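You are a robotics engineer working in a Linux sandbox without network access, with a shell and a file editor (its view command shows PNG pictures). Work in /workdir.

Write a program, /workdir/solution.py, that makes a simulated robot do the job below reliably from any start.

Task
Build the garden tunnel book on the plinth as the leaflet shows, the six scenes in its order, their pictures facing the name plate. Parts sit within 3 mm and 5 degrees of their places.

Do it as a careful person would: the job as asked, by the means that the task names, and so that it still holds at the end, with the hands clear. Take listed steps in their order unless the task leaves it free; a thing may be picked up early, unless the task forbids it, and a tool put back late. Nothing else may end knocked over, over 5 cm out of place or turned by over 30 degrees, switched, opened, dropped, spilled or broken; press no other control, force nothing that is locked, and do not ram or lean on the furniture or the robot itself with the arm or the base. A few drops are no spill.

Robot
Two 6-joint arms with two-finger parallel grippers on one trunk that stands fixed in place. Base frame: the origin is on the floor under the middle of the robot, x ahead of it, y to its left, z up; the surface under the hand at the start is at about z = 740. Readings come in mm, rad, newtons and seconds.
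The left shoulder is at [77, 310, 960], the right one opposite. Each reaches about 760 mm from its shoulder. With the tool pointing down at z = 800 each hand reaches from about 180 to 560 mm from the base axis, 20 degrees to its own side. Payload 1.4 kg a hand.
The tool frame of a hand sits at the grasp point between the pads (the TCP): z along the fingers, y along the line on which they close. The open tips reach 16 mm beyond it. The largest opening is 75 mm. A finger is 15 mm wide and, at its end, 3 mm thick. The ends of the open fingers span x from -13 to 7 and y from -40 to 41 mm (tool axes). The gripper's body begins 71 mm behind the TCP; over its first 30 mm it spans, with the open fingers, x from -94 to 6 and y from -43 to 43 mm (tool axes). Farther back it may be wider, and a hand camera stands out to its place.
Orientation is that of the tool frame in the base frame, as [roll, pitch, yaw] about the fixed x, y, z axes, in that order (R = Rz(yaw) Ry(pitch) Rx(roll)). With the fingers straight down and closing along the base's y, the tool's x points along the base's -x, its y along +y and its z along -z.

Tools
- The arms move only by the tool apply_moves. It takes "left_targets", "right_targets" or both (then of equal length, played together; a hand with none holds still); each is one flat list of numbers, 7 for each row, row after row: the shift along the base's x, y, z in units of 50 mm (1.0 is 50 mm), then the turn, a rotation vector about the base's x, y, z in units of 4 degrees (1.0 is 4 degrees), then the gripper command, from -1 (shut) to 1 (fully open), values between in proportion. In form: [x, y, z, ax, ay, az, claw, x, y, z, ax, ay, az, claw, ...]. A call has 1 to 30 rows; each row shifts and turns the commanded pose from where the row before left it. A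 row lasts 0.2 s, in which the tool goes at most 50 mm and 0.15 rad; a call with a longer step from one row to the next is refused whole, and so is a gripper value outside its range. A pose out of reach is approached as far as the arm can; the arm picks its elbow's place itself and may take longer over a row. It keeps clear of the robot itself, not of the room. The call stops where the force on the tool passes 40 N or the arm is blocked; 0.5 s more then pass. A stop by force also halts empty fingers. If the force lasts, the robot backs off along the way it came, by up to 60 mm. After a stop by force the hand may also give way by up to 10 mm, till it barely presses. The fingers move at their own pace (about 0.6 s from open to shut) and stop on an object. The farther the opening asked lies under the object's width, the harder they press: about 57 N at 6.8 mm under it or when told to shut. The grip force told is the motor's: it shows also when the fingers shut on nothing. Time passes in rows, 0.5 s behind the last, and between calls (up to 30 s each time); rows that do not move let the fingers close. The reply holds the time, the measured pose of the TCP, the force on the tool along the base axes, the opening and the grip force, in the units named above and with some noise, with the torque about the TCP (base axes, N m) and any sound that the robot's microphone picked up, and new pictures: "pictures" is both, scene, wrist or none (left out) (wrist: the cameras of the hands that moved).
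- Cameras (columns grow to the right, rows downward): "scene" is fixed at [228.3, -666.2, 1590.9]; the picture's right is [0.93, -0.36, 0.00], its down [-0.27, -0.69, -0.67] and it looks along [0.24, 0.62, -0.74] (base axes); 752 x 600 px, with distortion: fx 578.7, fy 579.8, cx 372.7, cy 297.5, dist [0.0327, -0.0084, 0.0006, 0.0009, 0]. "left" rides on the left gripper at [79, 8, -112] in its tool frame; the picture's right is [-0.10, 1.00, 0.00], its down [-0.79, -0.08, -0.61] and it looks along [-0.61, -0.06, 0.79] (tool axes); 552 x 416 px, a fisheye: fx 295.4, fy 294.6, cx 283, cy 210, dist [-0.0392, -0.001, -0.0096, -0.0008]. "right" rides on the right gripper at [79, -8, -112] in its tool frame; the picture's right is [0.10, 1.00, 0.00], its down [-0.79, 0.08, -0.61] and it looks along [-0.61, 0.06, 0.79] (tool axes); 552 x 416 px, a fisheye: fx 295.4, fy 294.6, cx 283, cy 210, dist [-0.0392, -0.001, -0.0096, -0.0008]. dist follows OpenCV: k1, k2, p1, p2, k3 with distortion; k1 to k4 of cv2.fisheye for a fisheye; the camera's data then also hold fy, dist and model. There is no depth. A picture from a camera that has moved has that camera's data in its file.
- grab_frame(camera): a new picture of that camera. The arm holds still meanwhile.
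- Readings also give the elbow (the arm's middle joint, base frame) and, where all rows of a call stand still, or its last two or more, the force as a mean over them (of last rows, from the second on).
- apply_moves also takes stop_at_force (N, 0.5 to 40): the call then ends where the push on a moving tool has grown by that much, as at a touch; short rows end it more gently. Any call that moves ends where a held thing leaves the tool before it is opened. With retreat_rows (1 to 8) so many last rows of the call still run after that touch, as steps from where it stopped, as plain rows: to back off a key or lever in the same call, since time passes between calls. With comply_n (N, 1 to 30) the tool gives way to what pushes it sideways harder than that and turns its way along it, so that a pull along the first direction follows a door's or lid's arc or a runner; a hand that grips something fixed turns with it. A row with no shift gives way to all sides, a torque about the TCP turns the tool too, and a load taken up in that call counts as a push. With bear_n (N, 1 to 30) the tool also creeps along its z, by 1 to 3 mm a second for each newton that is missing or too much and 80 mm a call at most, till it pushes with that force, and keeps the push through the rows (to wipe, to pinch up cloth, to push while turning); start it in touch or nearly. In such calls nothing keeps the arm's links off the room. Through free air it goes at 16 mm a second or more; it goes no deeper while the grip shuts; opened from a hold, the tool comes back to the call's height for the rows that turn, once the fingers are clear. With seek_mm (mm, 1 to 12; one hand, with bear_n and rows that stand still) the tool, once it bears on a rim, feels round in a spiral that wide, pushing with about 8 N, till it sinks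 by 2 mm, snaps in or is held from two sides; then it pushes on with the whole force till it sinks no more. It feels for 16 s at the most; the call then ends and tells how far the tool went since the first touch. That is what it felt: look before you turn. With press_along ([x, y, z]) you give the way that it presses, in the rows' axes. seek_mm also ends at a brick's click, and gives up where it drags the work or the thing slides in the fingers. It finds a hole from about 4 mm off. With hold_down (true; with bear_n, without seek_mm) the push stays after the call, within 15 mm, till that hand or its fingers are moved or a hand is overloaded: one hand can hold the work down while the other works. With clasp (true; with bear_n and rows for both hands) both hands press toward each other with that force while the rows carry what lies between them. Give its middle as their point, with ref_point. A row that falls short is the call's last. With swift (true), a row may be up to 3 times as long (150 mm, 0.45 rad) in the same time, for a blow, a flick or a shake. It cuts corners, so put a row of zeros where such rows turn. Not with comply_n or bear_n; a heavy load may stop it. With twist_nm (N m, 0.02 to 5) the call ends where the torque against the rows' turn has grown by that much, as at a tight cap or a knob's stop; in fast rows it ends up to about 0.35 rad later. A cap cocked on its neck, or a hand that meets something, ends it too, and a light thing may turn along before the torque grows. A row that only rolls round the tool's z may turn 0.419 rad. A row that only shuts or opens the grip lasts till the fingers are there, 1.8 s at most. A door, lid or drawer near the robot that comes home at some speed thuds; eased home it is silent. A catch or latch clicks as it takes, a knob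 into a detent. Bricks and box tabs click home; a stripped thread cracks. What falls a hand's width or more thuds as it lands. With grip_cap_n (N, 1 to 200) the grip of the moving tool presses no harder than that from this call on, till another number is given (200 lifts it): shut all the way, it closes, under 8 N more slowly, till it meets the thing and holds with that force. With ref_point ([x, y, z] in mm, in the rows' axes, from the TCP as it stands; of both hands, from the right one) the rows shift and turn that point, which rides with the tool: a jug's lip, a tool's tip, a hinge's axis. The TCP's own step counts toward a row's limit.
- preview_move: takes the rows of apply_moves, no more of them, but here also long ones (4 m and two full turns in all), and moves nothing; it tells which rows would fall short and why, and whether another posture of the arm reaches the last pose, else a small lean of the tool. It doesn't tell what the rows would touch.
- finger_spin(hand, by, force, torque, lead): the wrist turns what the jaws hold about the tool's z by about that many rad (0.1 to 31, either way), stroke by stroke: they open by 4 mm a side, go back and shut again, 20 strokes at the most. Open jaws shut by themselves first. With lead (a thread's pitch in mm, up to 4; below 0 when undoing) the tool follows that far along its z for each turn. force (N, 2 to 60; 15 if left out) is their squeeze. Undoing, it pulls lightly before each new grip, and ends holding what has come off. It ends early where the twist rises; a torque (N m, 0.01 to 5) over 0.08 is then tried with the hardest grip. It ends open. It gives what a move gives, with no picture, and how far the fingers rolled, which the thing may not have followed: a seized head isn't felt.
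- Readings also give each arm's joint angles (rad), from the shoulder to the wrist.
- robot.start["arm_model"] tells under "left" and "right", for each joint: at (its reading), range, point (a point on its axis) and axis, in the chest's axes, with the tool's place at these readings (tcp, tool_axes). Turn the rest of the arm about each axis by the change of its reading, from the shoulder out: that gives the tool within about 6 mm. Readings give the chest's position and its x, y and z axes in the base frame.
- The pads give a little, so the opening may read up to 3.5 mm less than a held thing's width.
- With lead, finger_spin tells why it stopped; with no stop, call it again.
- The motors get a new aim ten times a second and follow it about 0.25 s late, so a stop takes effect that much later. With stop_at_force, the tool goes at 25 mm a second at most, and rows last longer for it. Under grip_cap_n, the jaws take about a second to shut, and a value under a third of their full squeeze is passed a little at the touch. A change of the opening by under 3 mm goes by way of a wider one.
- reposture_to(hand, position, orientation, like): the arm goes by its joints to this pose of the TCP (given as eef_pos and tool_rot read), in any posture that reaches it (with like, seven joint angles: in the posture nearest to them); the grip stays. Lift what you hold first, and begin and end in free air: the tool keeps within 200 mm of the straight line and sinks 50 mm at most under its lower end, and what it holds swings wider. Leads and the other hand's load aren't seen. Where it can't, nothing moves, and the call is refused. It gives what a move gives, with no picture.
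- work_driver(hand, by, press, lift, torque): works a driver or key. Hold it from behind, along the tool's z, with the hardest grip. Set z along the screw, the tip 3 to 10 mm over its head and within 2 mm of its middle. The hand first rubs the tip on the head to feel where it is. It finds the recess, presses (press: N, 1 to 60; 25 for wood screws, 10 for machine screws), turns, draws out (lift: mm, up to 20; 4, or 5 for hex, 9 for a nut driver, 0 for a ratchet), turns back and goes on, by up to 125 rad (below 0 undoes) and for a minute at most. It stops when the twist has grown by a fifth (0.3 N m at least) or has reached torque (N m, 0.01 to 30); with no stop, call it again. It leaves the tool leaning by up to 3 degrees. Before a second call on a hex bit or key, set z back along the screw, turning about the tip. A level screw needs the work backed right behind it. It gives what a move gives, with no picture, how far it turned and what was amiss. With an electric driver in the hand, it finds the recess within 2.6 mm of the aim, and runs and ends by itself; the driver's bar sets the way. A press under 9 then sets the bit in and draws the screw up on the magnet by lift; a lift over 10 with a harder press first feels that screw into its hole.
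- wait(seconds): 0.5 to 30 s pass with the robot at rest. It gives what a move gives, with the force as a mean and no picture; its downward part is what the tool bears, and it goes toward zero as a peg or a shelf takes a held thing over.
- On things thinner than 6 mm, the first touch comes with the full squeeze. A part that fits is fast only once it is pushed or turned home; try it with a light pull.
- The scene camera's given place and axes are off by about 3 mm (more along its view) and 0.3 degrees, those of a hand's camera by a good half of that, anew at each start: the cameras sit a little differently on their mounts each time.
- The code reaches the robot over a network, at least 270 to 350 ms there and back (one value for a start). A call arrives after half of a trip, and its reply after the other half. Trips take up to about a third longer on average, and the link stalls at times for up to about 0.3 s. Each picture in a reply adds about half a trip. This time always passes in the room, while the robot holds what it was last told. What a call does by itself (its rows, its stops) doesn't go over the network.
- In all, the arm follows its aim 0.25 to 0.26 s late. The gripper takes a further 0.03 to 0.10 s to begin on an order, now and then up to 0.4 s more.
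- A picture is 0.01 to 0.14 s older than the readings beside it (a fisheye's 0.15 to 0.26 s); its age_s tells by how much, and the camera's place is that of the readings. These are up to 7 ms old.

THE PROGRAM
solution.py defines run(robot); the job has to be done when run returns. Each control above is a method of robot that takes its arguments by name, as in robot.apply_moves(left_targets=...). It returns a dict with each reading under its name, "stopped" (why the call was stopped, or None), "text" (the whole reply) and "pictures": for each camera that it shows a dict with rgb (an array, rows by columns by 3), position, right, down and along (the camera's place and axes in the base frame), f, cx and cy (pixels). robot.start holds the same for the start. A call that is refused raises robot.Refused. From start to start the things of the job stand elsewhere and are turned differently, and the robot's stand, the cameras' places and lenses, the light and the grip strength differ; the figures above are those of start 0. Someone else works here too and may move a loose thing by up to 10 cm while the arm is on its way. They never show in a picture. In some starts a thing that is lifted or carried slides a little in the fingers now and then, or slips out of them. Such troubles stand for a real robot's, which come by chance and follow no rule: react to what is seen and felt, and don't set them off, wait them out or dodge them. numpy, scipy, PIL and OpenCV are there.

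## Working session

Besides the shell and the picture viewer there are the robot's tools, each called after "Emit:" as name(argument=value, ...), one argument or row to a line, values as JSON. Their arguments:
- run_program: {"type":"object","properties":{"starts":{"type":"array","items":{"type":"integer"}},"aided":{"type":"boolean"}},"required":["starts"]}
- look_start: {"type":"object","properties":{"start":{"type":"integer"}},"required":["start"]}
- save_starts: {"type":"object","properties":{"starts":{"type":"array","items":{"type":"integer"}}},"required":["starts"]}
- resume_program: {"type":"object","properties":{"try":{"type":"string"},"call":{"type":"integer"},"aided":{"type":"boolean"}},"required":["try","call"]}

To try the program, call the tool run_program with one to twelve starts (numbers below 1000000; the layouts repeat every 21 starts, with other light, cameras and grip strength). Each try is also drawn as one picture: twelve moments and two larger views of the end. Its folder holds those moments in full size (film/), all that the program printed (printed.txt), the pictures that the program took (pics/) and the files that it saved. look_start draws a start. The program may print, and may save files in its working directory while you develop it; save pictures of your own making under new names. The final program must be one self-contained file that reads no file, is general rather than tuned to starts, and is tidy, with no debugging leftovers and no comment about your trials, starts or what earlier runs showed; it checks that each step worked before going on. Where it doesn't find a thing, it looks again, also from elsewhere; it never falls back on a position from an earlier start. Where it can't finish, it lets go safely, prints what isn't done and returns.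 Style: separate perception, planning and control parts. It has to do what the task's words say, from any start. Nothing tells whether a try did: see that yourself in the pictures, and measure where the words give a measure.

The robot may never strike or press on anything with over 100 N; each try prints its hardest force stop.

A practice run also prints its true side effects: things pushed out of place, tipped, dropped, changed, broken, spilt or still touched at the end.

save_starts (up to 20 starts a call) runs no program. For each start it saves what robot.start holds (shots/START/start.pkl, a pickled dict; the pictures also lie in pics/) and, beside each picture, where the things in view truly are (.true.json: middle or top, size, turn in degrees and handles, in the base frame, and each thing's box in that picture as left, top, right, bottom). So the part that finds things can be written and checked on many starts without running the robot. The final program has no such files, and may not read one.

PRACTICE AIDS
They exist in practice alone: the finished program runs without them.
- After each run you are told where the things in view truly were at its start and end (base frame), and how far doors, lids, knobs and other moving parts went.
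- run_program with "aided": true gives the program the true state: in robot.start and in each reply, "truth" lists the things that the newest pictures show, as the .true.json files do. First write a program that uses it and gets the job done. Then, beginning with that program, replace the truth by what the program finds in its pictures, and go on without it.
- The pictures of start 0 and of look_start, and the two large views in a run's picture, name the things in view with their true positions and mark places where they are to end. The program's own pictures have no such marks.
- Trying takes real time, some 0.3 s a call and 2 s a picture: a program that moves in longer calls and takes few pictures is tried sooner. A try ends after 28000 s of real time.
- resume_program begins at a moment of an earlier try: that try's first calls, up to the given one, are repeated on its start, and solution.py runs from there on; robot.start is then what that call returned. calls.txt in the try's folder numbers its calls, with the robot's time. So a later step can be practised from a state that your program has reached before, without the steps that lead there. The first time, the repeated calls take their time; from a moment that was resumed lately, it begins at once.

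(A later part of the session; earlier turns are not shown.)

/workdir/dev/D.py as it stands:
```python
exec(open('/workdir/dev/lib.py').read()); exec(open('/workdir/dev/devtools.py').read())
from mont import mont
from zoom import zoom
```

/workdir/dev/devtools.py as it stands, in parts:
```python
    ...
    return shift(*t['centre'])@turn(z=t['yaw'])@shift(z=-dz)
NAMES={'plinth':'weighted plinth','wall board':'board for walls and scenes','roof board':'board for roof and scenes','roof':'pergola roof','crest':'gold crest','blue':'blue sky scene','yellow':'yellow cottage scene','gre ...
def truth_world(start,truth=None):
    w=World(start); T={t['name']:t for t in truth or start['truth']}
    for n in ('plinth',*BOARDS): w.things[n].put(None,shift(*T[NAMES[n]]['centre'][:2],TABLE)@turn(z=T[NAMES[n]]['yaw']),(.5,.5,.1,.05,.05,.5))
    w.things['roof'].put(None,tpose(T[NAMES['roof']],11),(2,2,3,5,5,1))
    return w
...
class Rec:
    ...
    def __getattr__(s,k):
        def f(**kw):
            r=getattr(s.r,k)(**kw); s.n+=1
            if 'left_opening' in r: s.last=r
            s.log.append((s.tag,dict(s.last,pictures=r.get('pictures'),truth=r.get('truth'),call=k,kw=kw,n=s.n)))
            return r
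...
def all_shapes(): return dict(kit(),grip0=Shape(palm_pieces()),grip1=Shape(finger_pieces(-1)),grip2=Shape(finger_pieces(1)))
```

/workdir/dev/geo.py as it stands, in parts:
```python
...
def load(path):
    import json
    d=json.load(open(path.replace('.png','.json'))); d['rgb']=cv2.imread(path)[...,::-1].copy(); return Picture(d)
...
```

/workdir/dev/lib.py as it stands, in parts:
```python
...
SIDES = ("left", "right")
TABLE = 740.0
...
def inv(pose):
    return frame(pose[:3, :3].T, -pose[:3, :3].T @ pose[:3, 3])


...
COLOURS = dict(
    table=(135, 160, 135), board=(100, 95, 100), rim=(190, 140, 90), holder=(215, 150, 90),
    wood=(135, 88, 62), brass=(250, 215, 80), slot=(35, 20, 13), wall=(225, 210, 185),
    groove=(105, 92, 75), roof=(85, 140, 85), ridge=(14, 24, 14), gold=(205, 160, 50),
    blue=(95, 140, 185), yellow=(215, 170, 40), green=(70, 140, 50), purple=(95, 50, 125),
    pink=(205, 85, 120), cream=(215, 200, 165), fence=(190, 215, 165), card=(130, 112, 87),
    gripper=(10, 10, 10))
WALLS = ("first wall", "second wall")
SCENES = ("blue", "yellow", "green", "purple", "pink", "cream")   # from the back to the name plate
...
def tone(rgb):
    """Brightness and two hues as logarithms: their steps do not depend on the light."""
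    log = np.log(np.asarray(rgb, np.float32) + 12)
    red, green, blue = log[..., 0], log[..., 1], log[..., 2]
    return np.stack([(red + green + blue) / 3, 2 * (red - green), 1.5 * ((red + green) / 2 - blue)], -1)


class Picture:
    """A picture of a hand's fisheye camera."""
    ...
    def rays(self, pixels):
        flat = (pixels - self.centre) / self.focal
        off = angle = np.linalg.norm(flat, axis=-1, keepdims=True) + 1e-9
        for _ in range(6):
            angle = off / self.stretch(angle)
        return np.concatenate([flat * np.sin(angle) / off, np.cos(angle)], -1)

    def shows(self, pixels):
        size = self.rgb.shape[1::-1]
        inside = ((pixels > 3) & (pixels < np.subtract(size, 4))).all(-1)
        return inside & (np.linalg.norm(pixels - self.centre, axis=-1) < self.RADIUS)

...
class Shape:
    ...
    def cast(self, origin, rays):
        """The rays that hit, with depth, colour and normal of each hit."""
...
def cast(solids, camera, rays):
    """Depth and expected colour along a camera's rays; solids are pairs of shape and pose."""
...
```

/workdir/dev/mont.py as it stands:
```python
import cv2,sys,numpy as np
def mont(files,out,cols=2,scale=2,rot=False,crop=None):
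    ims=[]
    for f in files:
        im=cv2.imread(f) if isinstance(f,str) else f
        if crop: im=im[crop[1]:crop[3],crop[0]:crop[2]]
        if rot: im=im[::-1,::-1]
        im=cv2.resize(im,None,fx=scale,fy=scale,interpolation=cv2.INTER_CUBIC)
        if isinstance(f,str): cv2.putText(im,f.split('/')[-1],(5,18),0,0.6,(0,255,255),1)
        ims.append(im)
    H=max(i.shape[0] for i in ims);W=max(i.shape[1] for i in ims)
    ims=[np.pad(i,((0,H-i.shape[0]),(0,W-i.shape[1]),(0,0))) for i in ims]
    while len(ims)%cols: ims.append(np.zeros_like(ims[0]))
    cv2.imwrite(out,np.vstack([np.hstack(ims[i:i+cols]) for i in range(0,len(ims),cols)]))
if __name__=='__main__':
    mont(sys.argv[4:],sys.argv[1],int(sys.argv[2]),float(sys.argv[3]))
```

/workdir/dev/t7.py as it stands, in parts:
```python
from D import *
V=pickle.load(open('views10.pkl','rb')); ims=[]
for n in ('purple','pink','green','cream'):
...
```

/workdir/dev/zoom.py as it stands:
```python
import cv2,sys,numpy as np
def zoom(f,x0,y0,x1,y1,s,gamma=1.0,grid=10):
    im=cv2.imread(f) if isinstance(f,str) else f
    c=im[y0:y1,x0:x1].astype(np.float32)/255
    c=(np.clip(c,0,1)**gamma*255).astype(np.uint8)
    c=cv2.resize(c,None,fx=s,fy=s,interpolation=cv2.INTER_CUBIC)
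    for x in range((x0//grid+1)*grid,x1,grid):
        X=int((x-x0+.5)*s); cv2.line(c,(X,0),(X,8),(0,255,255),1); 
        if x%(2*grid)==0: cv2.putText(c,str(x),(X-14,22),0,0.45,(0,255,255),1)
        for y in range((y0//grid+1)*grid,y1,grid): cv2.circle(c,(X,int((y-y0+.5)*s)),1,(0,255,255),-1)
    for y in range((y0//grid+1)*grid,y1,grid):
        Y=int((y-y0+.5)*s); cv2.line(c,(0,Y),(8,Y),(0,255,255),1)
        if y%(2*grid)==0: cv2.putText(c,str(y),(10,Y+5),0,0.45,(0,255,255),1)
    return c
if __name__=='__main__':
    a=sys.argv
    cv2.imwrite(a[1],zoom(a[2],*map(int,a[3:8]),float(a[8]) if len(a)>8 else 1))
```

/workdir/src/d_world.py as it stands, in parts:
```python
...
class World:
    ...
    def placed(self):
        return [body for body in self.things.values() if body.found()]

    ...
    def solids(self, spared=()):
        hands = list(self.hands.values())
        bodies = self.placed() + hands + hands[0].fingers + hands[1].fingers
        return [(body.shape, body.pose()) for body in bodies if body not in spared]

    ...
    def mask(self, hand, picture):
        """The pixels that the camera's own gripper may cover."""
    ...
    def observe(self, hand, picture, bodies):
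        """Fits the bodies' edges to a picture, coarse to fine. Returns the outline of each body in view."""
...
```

View /workdir/dev/v/a.png

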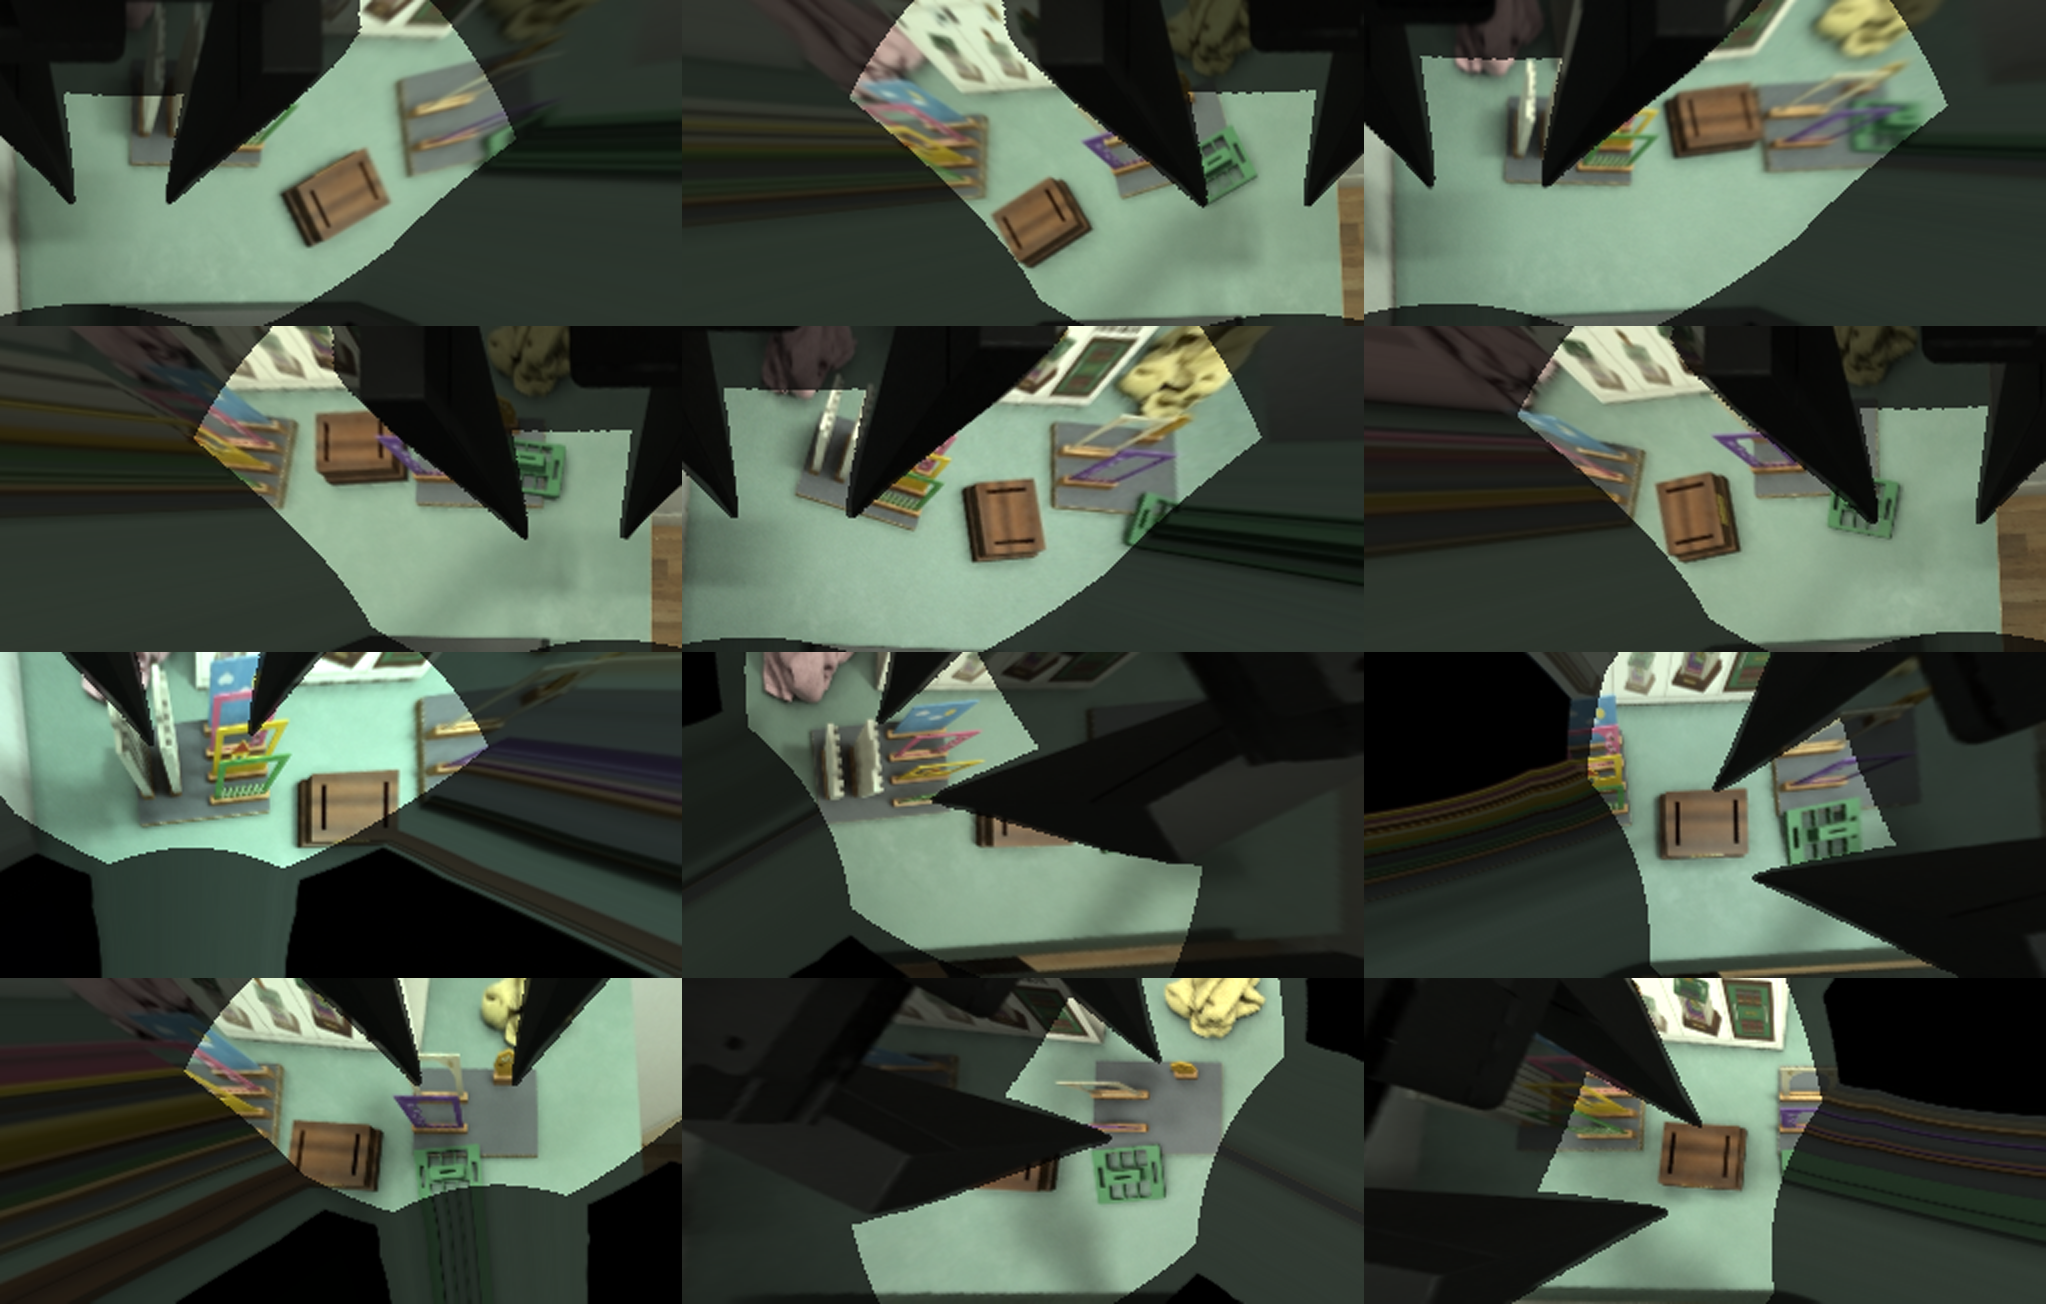

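```bash
cd /workdir/dev; cat >> devtools.py <<'E'
def shot(k):
    import json,glob
    st=pickle.load(open('/workdir/shots/%d/start.pkl'%k,'rb')); T={}
    for f in glob.glob('/workdir/shots/%d/pics/*.true.json'%k): T.update({t['name']:t for t in json.load(open(f))['things']})
    return st,T
E
cat > t11.py <<'E'
from D import *
import collections
A=collections.defaultdict(list); names={tuple(np.float32(v)):k for k,v in COLOURS.items()}
def measure(pic,cam,solids,mask,src):
    uv=np.stack(np.meshgrid(np.arange(0,552,2),np.arange(0,416,2)),-1); rays=pic.rays(uv.reshape(-1,2))
    depth=(TABLE-camera_z(cam))/np.minimum(rays@cam[2,:3],-1e-6); lab=np.zeros(len(rays),int); keys=['table']
    P=cam[:3,3]+depth[:,None]*(rays@cam[:3,:3].T); lab[(np.abs(P[:,0]-430)>230)|(np.abs(P[:,1])>550)]=-1
    for shape,pose in solids:
        l=inv(pose)@cam; i,far,paint,n=shape.cast(l[:3,3],rays@l[:3,:3].T); f=far<depth[i]; up=(n@pose[2,:3])[f]; i=i[f]; depth[i]=far[f]; paint=paint[f]
        for c in np.unique(paint,axis=0):
            for nm,m in (('top',up>.9),('side',np.abs(up)<.2),('x',(up<=.9)&(np.abs(up)>=.2))):
                k=names[tuple(c)]+' '+nm
                if k not in keys: keys.append(k)
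                lab[i[m&(paint==c).all(1)]]=keys.index(k)
    lab=lab.reshape(uv.shape[:2]); ok=pic.shows(uv)&~mask[::2,::2]; rgb=pic.rgb[::2,::2]
    tb=np.median(rgb[ok&(lab==0)],0)
    for j,k in enumerate(keys):
        m=cv2.erode((ok&(lab==j)).astype(np.uint8),np.ones((2,2),np.uint8))>0
        if m.sum()>12 and not k.endswith(' x'): A[k,src].append(np.median(rgb[m],0)*COLOURS['table']/tb)
camera_z=lambda c:c[2,3]
for k in range(0,40):
    st,T=shot(k); w=truth_world(st,list(T.values()))
    for s in SIDES:
        H=w.hands[s]; pic=Picture(st['pictures'][s]); o=w.observe(H,pic,w.placed())
        if o and np.median([x.score for x in o.values()])>.6: measure(pic,H.camera.pose(),w.solids(),w.mask(H,pic),'start')
S=all_shapes(); S.update(wall1=S['first wall'],wall2=S['second wall'],lboard=S['wall board'],rboard=S['roof board'])
for v in pickle.load(open('views10.pkl','rb'))[::3]:
    measure(Picture(v['data']),v['cam'],[(S[n],T) for n,T in v['poses'].items()]+[(S['grip'+k[-1]],T) for k,T in v['grip'].items()],v['mask'],'run')
for k in sorted(A):
    a=np.array(A[k]); t=tone(a); print('%-14s %-5s %3d'%(*k,len(a)),np.median(a,0).round(),COLOURS[k[0].split()[0]],np.median(t,0),1.48*np.median(np.abs(t-np.median(t,0)),0))
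E
python t11.py
```

```text
blue side      run    34 [54. 71. 71.] (95, 140, 185) [ 4.34 -0.49 -0.24] [0.79 0.14 0.16]
blue side      start  34 [ 93. 127. 135.] (95, 140, 185) [ 4.86 -0.54 -0.28] [0.08 0.03 0.04]
blue top       run    15 [ 80. 110. 115.] (95, 140, 185) [ 4.73 -0.5  -0.28] [0.33 0.07 0.14]
board top      run    51 [103. 107. 100.] (100, 95, 100) [ 4.75 -0.08  0.06] [0.17 0.02 0.02]
board top      start  79 [ 97. 102.  95.] (100, 95, 100) [ 4.7  -0.1   0.06] [0.07 0.02 0.01]
brass side     run    16 [125. 111.  43.] (250, 215, 80) [4.58 0.21 1.24] [0.19 0.03 0.14]
card side      run    16 [74. 73. 56.] (130, 112, 87) [4.37 0.07 0.33] [0.35 0.11 0.12]
cream side     run    24 [183. 179. 139.] (215, 200, 165) [5.18 0.01 0.36] [0.12 0.04 0.01]
cream side     start  21 [154. 155. 121.] (215, 200, 165) [ 5.04 -0.03  0.34] [0.06 0.02 0.02]
cream top      run     6 [202. 201. 160.] (215, 200, 165) [5.29 0.02 0.31] [0.2  0.04 0.01]
fence side     run     5 [57. 67. 43.] (190, 215, 165) [ 4.21 -0.18  0.45] [0.57 0.03 0.18]
gold side      run    11 [152. 124.  45.] (205, 160, 50) [4.69 0.37 1.44] [0.19 0.06 0.06]
gold side      start   2 [114.  92.  33.] (205, 160, 50) [4.43 0.39 1.42] [0.05 0.02 0.01]
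gold top       run     1 [109.  92.  59.] (205, 160, 50) [4.57 0.3  0.69] [0. 0. 0.]
green side     run    22 [55. 89. 44.] (70, 140, 50) [ 4.28 -0.69  0.6 ] [0.36 0.25 0.04]
green side     start  32 [ 74. 108.  60.] (70, 140, 50) [ 4.49 -0.66  0.5 ] [0.1  0.16 0.06]
green top      run    10 [51. 76. 37.] (70, 140, 50) [ 4.16 -0.67  0.56] [0.27 0.07 0.16]
gripper side   run    38 [38. 39. 32.] (10, 10, 10) [ 3.88 -0.04  0.19] [0.16 0.04 0.03]
gripper top    run     3 [30. 31. 26.] (10, 10, 10) [ 3.72 -0.02  0.19] [0.03 0.04 0.01]
groove side    run    13 [40. 37. 27.] (105, 92, 75) [3.83 0.15 0.44] [0.3  0.09 0.11]
holder side    run    51 [91. 68. 39.] (215, 150, 90) [4.31 0.49 0.89] [0.21 0.05 0.07]
holder side    start  77 [87. 67. 39.] (215, 150, 90) [4.3  0.43 0.8 ] [0.16 0.11 0.12]
holder top     run    47 [178. 149.  97.] (215, 150, 90) [5.01 0.39 0.73] [0.19 0.09 0.1 ]
holder top     start  45 [69. 57. 38.] (215, 150, 90) [4.17 0.34 0.7 ] [0.44 0.08 0.08]
pink side      run    30 [161.  95. 105.] (205, 85, 120) [4.86 0.95 0.23] [0.21 0.11 0.02]
pink side      start  12 [135.  85.  91.] (205, 85, 120) [4.73 0.78 0.23] [0.09 0.07 0.02]
pink top       run    11 [127.  77.  83.] (205, 85, 120) [4.67 0.91 0.25] [0.16 0.09 0.06]
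purple side    run    22 [79. 61. 96.] (95, 50, 125) [ 4.48  0.53 -0.4 ] [0.29 0.03 0.1 ]
purple side    start  45 [84. 68. 98.] (95, 50, 125) [ 4.55  0.38 -0.35] [0.05 0.04 0.06]
purple top     run     8 [116.  86. 131.] (95, 50, 125) [ 4.81  0.52 -0.36] [0.11 0.03 0.07]
ridge top      run     5 [ 4. 12.  3.] (14, 24, 14) [ 2.89 -0.75  0.25] [0.39 0.16 0.05]
rim side       run    26 [93. 85. 54.] (190, 140, 90) [4.47 0.2  0.65] [0.29 0.05 0.03]
rim side       start  14 [94. 89. 64.] (190, 140, 90) [4.54 0.1  0.46] [0.08 0.04 0.03]
roof side      run    31 [29. 48. 27.] (85, 140, 85) [ 3.84 -0.84  0.35] [0.27 0.1  0.05]
roof side      start  31 [29. 53. 33.] (85, 140, 85) [ 3.89 -0.88  0.29] [0.19 0.04 0.03]
roof top       run    38 [103. 149. 102.] (85, 140, 85) [ 4.86 -0.75  0.27] [0.13 0.07 0.01]
roof top       start  47 [ 86. 133.  87.] (85, 140, 85) [ 4.72 -0.76  0.27] [0.05 0.06 0.01]
slot top       run     4 [10.  4.  1.] (35, 20, 13) [2.81 0.65 0.6 ] [0.12 0.05 0.1 ]
slot top       start   8 [43. 25. 13.] (35, 20, 13) [3.6  0.72 0.9 ] [0.28 0.19 0.14]
table          run    51 [135. 160. 135.] (135, 160, 135) [ 5.05 -0.31  0.12] [0.   0.   0.01]
table          start  79 [135. 160. 135.] (135, 160, 135) [ 5.04 -0.31  0.12] [0. 0. 0.]
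wall side      run    47 [123. 124. 101.] (225, 210, 185) [ 4.85 -0.02  0.27] [0.23 0.06 0.03]
wall side      start  48 [128. 134. 111.] (225, 210, 185) [ 4.91 -0.08  0.23] [0.05 0.02 0.01]
wall top       run    34 [231. 239. 204.] (225, 210, 185) [ 5.47 -0.03  0.2 ] [0.12 0.02 0.02]
wall top       start   9 [224. 233. 198.] (225, 210, 185) [ 5.44 -0.08  0.2 ] [0.02 0.05 0.04]
wood side      run    36 [42. 33. 20.] (135, 88, 62) [3.76 0.36 0.65] [0.23 0.1  0.13]
wood side      start  79 [48. 37. 22.] (135, 88, 62) [3.84 0.41 0.65] [0.28 0.08 0.09]
wood top       run    48 [87. 66. 45.] (135, 88, 62) [4.33 0.43 0.6 ] [0.18 0.09 0.09]
wood top       start  77 [117.  89.  60.] (135, 88, 62) [4.59 0.48 0.67] [0.06 0.04 0.06]
yellow side    run    30 [109.  88.  27.] (215, 170, 40) [4.32 0.31 1.59] [0.48 0.06 0.43]
yellow side    start  31 [124. 105.  31.] (215, 170, 40) [4.48 0.3  1.65] [0.09 0.03 0.12]
yellow top     run    15 [133. 109.  43.] (215, 170, 40) [4.52 0.24 1.3 ] [0.48 0.06 0.37]
```

```bash
cd /workdir; ls; ls src dev; wc -l src/*; cat src/a_geometry.py src/b_models.py
```

```text
dev
pics
runs
shots
solution.py
src
start0
dev:
D.py
__pycache__
base.py
build.py
cal10.pkl
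cal7.pkl
cfg.py
ctl.py
devtools.py
dims.py
e1.py
e2.py
e3.py
geo.py
kin.py
lib.py
lv.pkl
m1.py
m2.py
m3.py
m4.py
m5.py
m6.py
mont.py
src_v1
t1.py
t10.py
t11.py
t2.py
t3.py
t4.py
t5.py
t6.py
t7.py
t8.py
t9.py
tab.py
v
views10.pkl
zoom.py

src:
a_geometry.py
b_models.py
c_perception.py
d_world.py
f_planning.py
g_control.py
  125 src/a_geometry.py
  124 src/b_models.py
  266 src/c_perception.py
  240 src/d_world.py
  189 src/f_planning.py
   70 src/g_control.py
 1014 total
"""Builds the garden tunnel book: two walls, six scenes, the roof and the crest.

Perception keeps one estimate of all parts and of both arms' errors, and corrects it by
fitting the parts' edges to each picture. Planning picks grips that the arms can reach.
Control moves the hands by that estimate. Lengths are in mm, angles in degrees, joints in rad.
"""
import itertools

import cv2
import numpy as np
from scipy.spatial import ConvexHull
from scipy.spatial.transform import Rotation

SIDES = ("left", "right")
TABLE = 740.0


# ---------------------------------------------------------------- geometry

def frame(rot=np.eye(3), pos=(0, 0, 0)):
    pose = np.eye(4)
    pose[:3, :3], pose[:3, 3] = rot, pos
    return pose


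def shift(x=0.0, y=0.0, z=0.0):
    return frame(pos=(x, y, z))


def step(six):
    """The pose of a shift and a rotation vector."""
    return frame(cv2.Rodrigues(np.radians(np.asarray(six[3:], float)))[0], six[:3])


def unstep(pose):
    return np.r_[pose[:3, 3], Rotation.from_matrix(pose[:3, :3]).as_rotvec(degrees=True)]


def turn(x=0.0, y=0.0, z=0.0):
    return step((0, 0, 0, x, y, z))


def inv(pose):
    return frame(pose[:3, :3].T, -pose[:3, :3].T @ pose[:3, 3])


def apply(pose, points):
    return np.asarray(points, float) @ pose[:3, :3].T + pose[:3, 3]


def skew(v):
    return np.array([[0, -v[2], v[1]], [v[2], 0, -v[0]], [-v[1], v[0], 0]])


def adjoint(pose):
    """Turns a small motion given in a pose's own axes into one of the base frame."""
    rot = pose[:3, :3]
    return np.block([[rot, np.radians(skew(pose[:3, 3]) @ rot)], [np.zeros((3, 3)), rot]])


def gap(a, b):
    """Distance and angle between two poses."""
    six = unstep(inv(a) @ b)
    return np.linalg.norm(six[:3]), np.linalg.norm(six[3:])


def blend(a, b, share):
    six = unstep(inv(a) @ b)
    return a @ step(six * share)


def heading(pose):
    return np.degrees(np.arctan2(pose[1, 0], pose[0, 0]))


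DOWN = turn(y=180)


class Arm:
    """Kinematics of one arm as its motors read it."""
    WRIST = (-45, 0, -166)
    SHOULDER, UPPER, FORE, LINK, BEND = 20.0, 264.0, 252.2, 74.1, 0.2402
    MOVING = [0, 1, 3, 4, 5, 6]

    def __init__(self, model, chest):
        self.at, self.range, points, axes = (
            np.array(model[key], float)[self.MOVING] for key in ("at", "range", "point", "axis"))
        self.points = points + chest
        self.axes = axes / np.linalg.norm(axes, axis=1, keepdims=True)
        self.base = self.points[0]
        self.tool = frame(Rotation.from_matrix(np.transpose(model["tool_axes"])).as_matrix(),
                          np.add(model["tcp"], chest))

    def chain(self, joints):
        """The tool's pose, and a point and the direction of each joint's axis."""
        pose, points, axes = np.eye(4), [], []
        for point, axis, angle in zip(self.points, self.axes, joints - self.at):
            points.append(apply(pose, point))
            axes.append(pose[:3, :3] @ axis)
            rot = cv2.Rodrigues(axis * angle)[0]
            pose = pose @ frame(rot, point - rot @ point)
        return pose @ self.tool, np.array(points), np.array(axes)

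    def solve(self, pose):
        """Joint angles for a pose of the tool, and how far they stay from their limits."""
        hand = self.axes[0, 2]
        wrist = apply(pose, self.WRIST) - self.base
        swing = np.arctan2(wrist[1], wrist[0])
        out = np.array([np.cos(swing), np.sin(swing), 0])
        across = np.array([-out[1], out[0], 0])
        along = pose[:3, 2]
        lean = np.arcsin(np.clip(along @ across, -1, 1))
        pitch = np.arctan2(along @ out, along[2]) % (2 * np.pi)
        far = wrist @ out - self.SHOULDER - self.LINK * np.sin(pitch)
        high = wrist[2] + self.base[2] - self.points[1, 2] - self.LINK * np.cos(pitch)
        span = (far ** 2 + high ** 2 - self.UPPER ** 2 - self.FORE ** 2) / (2 * self.UPPER * self.FORE)
        elbow = np.arccos(np.clip(span, -1, 1))
        lift = np.arctan2(far, high) - np.arctan2(self.FORE * np.sin(elbow),
                                                  self.UPPER + self.FORE * np.cos(elbow))
        unrolled = skew(across) @ along
        roll = np.arctan2(skew(unrolled) @ pose[:3, 0] @ along, unrolled @ pose[:3, 0])
        bend = elbow + self.BEND
        joints = np.array([hand * swing, lift, bend, pitch - lift - bend, np.pi / 2 - hand * lean, hand * roll])
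        room = min((joints - self.range[:, 0]).min(), (self.range[:, 1] - joints).min(), 2 * (0.98 - span))
        return joints, room


# ---------------------------------------------------------------- the kit: shapes made of convex pieces

COLOURS = dict(
    table=(135, 160, 135), board=(100, 95, 100), rim=(190, 140, 90), holder=(215, 150, 90),
    wood=(135, 88, 62), brass=(250, 215, 80), slot=(35, 20, 13), wall=(225, 210, 185),
    groove=(105, 92, 75), roof=(85, 140, 85), ridge=(14, 24, 14), gold=(205, 160, 50),
    blue=(95, 140, 185), yellow=(215, 170, 40), green=(70, 140, 50), purple=(95, 50, 125),
    pink=(205, 85, 120), cream=(215, 200, 165), fence=(190, 215, 165), card=(130, 112, 87),
    gripper=(10, 10, 10))
WALLS = ("first wall", "second wall")
SCENES = ("blue", "yellow", "green", "purple", "pink", "cream")   # from the back to the name plate
BOARDS = {   # where each board's holders are, and what stands in them
    "wall board": {"first wall": (-50, 0), "second wall": (-105.3, 0),
                   "green": (70, -66), "yellow": (70, -22), "pink": (70, 22), "blue": (70, 66)},
    "roof board": {"purple": (-72.3, -43.5), "cream": (-72.3, 22.5), "crest": (58.2, 65.8)}}
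BOARD_TOP, HOLDER_FLOOR = 6.7, 8.7


def corners(*spans):
    return list(itertools.product(*spans))


def both(half, middle=0):
    return middle - half, middle + half


def box(colour, xs, ys, zs):
    return colour, corners(xs, ys, zs)


def sheet(colour, outline, half):
    return colour, [(x, y, z) for x, z in outline for y in both(half)]


def plinth_pieces():
    """The name plate is on the side of -y."""
    return [box("wood", both(79.75), both(63.65), (1.65, 12)), box("wood", both(74), both(60), (12, 26)),
            box("brass", both(30), (-60.5, -60), (14.5, 24.5)),
            *(box("slot", both(4, x), both(40), (25, 26.02)) for x in both(53))]


def wall_pieces():
    """A plate with a foot below, a tab on top and flared grooves on the side of +x."""
    grooves = (np.arange(6) - 2.5) * 16
    lows = [(-50, -48)] + [(y + 1.6, y + 4) for y in grooves]
    highs = [(y - 1.6, y - 4) for y in grooves] + [(50, 48)]
    return [box("wall", both(4), both(50), (14, 90)),
            ("wall", corners(both(4), both(20), (90, 96)) + corners(both(2.1), both(17.6), (100,))),
            ("wall", corners(both(4), both(39.5), (3, 14)) + corners(both(2), both(38), (0,))),
            *(("wall", corners((4, 11), (low[0], high[0]), (14, 81.4)) + corners((4, 11), (low[1], high[1]), (86,)))
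              for low, high in zip(lows, highs)),
            *(box("groove", (4, 10.95), both(1.6, y), (14, 77.4)) for y in grooves)]


def roof_pieces():
    """A plate with six windows, two slots for the tabs and a slotted ridge."""
    plates = [(both(40.2), both(15))]
    for s in (-1, 1):
        plates += [(both(40.2), (s * 46.9, s * 54)), ((s * 40.2, s * 48.4), both(54)), ((s * 57.4, s * 66), both(54))]
        for t in (-1, 1):
            plates += [((s * 48.4, s * 57.4), (t * 20.6, t * 54)), ((s * 12.4, s * 15.5), (t * 15, t * 46.9))]
    return [box("roof", both(31.8), both(12), (6, 22)), box("ridge", both(15.3), both(2.35), (21, 22.02)),
            *(box("roof", xs, ys, (0, 6)) for xs, ys in plates)]


def board_pieces(name):
    pieces = [box("board", both(130), both(95), (BOARD_TOP - 0.3, BOARD_TOP)),
              box("rim", both(130), both(95), (0, BOARD_TOP - 0.3))]
    for part, (x, y) in BOARDS[name].items():
        long, wide, top = (9.7, 46, 23) if part in WALLS else (54.7, 7.6, 17.3) if part in SCENES else (21.8, 8.1, 19)
        pieces.append(box("holder", both(long, x), both(wide, y), (BOARD_TOP, top)))
    return pieces


def scene_pieces(colour):
    """A frame with its cut-outs; the picture is on the side of -y."""
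    sill = dict(blue=73.6, yellow=32, green=21, purple=16.5, pink=11, cream=10)[colour]
    outlines = [[(-45.5, 0), (-48, 2.5), (-48, sill), (48, sill), (48, 2.5), (45.5, 0)]]
    if colour != "blue":
        outlines += [corners(xs, zs) for xs, zs in
                     (((-48, -37), (sill, 73.6)), ((37, 48), (sill, 73.6)), (both(37), (67, 73.6)))]
    borders = dict(
        purple=[[(-22, 16.5), (-27, 23)], [(-27, 23), (-20, 31), (-27, 41)],
                [(-27, 41), (-18.5, 49), (-24, 58.5)], [(-24, 58.5), (-13, 67)]],
        pink=[[(23, 11), (28, 18)], [(28, 18), (21, 27), (29, 37)],
              [(29, 37), (22, 47), (28, 57)], [(28, 57), (17, 67)]],
        cream=[[(s * x, z) for x, z in edge] for s in (-1, 1)
               for edge in ([(36.9, 44), (29, 60)], [(29, 60), (12, 67)])])
    outlines += [edge + [(37 * np.sign(x), z) for x, z in (edge[0], edge[-1])] for edge in borders.get(colour, [])]
    if colour == "yellow":
        outlines.append([(-20, 32), (-20, 42), (-6, 56), (8, 42), (8, 32)])
    pickets = [[(x - 2.5, 21), (x - 2.5, 30.5), (x, 33), (x + 2.5, 30.5), (x + 2.5, 21)] for x in range(-33, 34, 11)]
    return ([sheet(colour, outline, 1.1) for outline in outlines]
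            + [sheet("fence", outline, 1.1) for outline in pickets if colour == "green"])


def crest_pieces():
    head = [(s * x, z) for s in (-1, 1) for x, z in ((14.7, 17.5), (23.4, 26.5), (17.3, 41.3))] + [(0, 47)]
    return [("gold", corners(both(14.7), both(2), (2, 17.5)) + corners(both(13), both(1.3), (0,))),
            sheet("gold", head, 2)]


def finger_pieces(sign):
    """One finger from its tip upward; its pad lies in the plane y = 0."""
    cuts = [(15, 5.75, -6.5, 0.1, 0.1, 2.8), (-12.8, 6.7, -28.4, 0.45, 0.45, 7.0),
            (-51, 7.0, -66, 2.8, 4.1, 22.5), (-66, 7.0, -96, 3.7, 4.1, 24.5)]
    rings = [[(front, sign * a, z), (back, sign * b, z), *corners((front, back), (sign * thick,), (z,))]
             for z, front, back, a, b, thick in cuts]
    return [("gripper", low + high) for low, high in zip(rings, rings[1:])]


def palm_pieces():
    return [box("gripper", (-96, 7), both(46), (-101, -57))]


def kit():
    """The shape of each thing on the table, by name."""
    shapes = {"plinth": Shape(plinth_pieces()), "roof": Shape(roof_pieces()), "crest": Shape(crest_pieces())}
    shapes.update({name: Shape(board_pieces(name)) for name in BOARDS})
    shapes.update({name: Shape(wall_pieces()) for name in WALLS})
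    shapes.update({name: Shape(scene_pieces(name), back="card") for name in SCENES})
    return shapes
```

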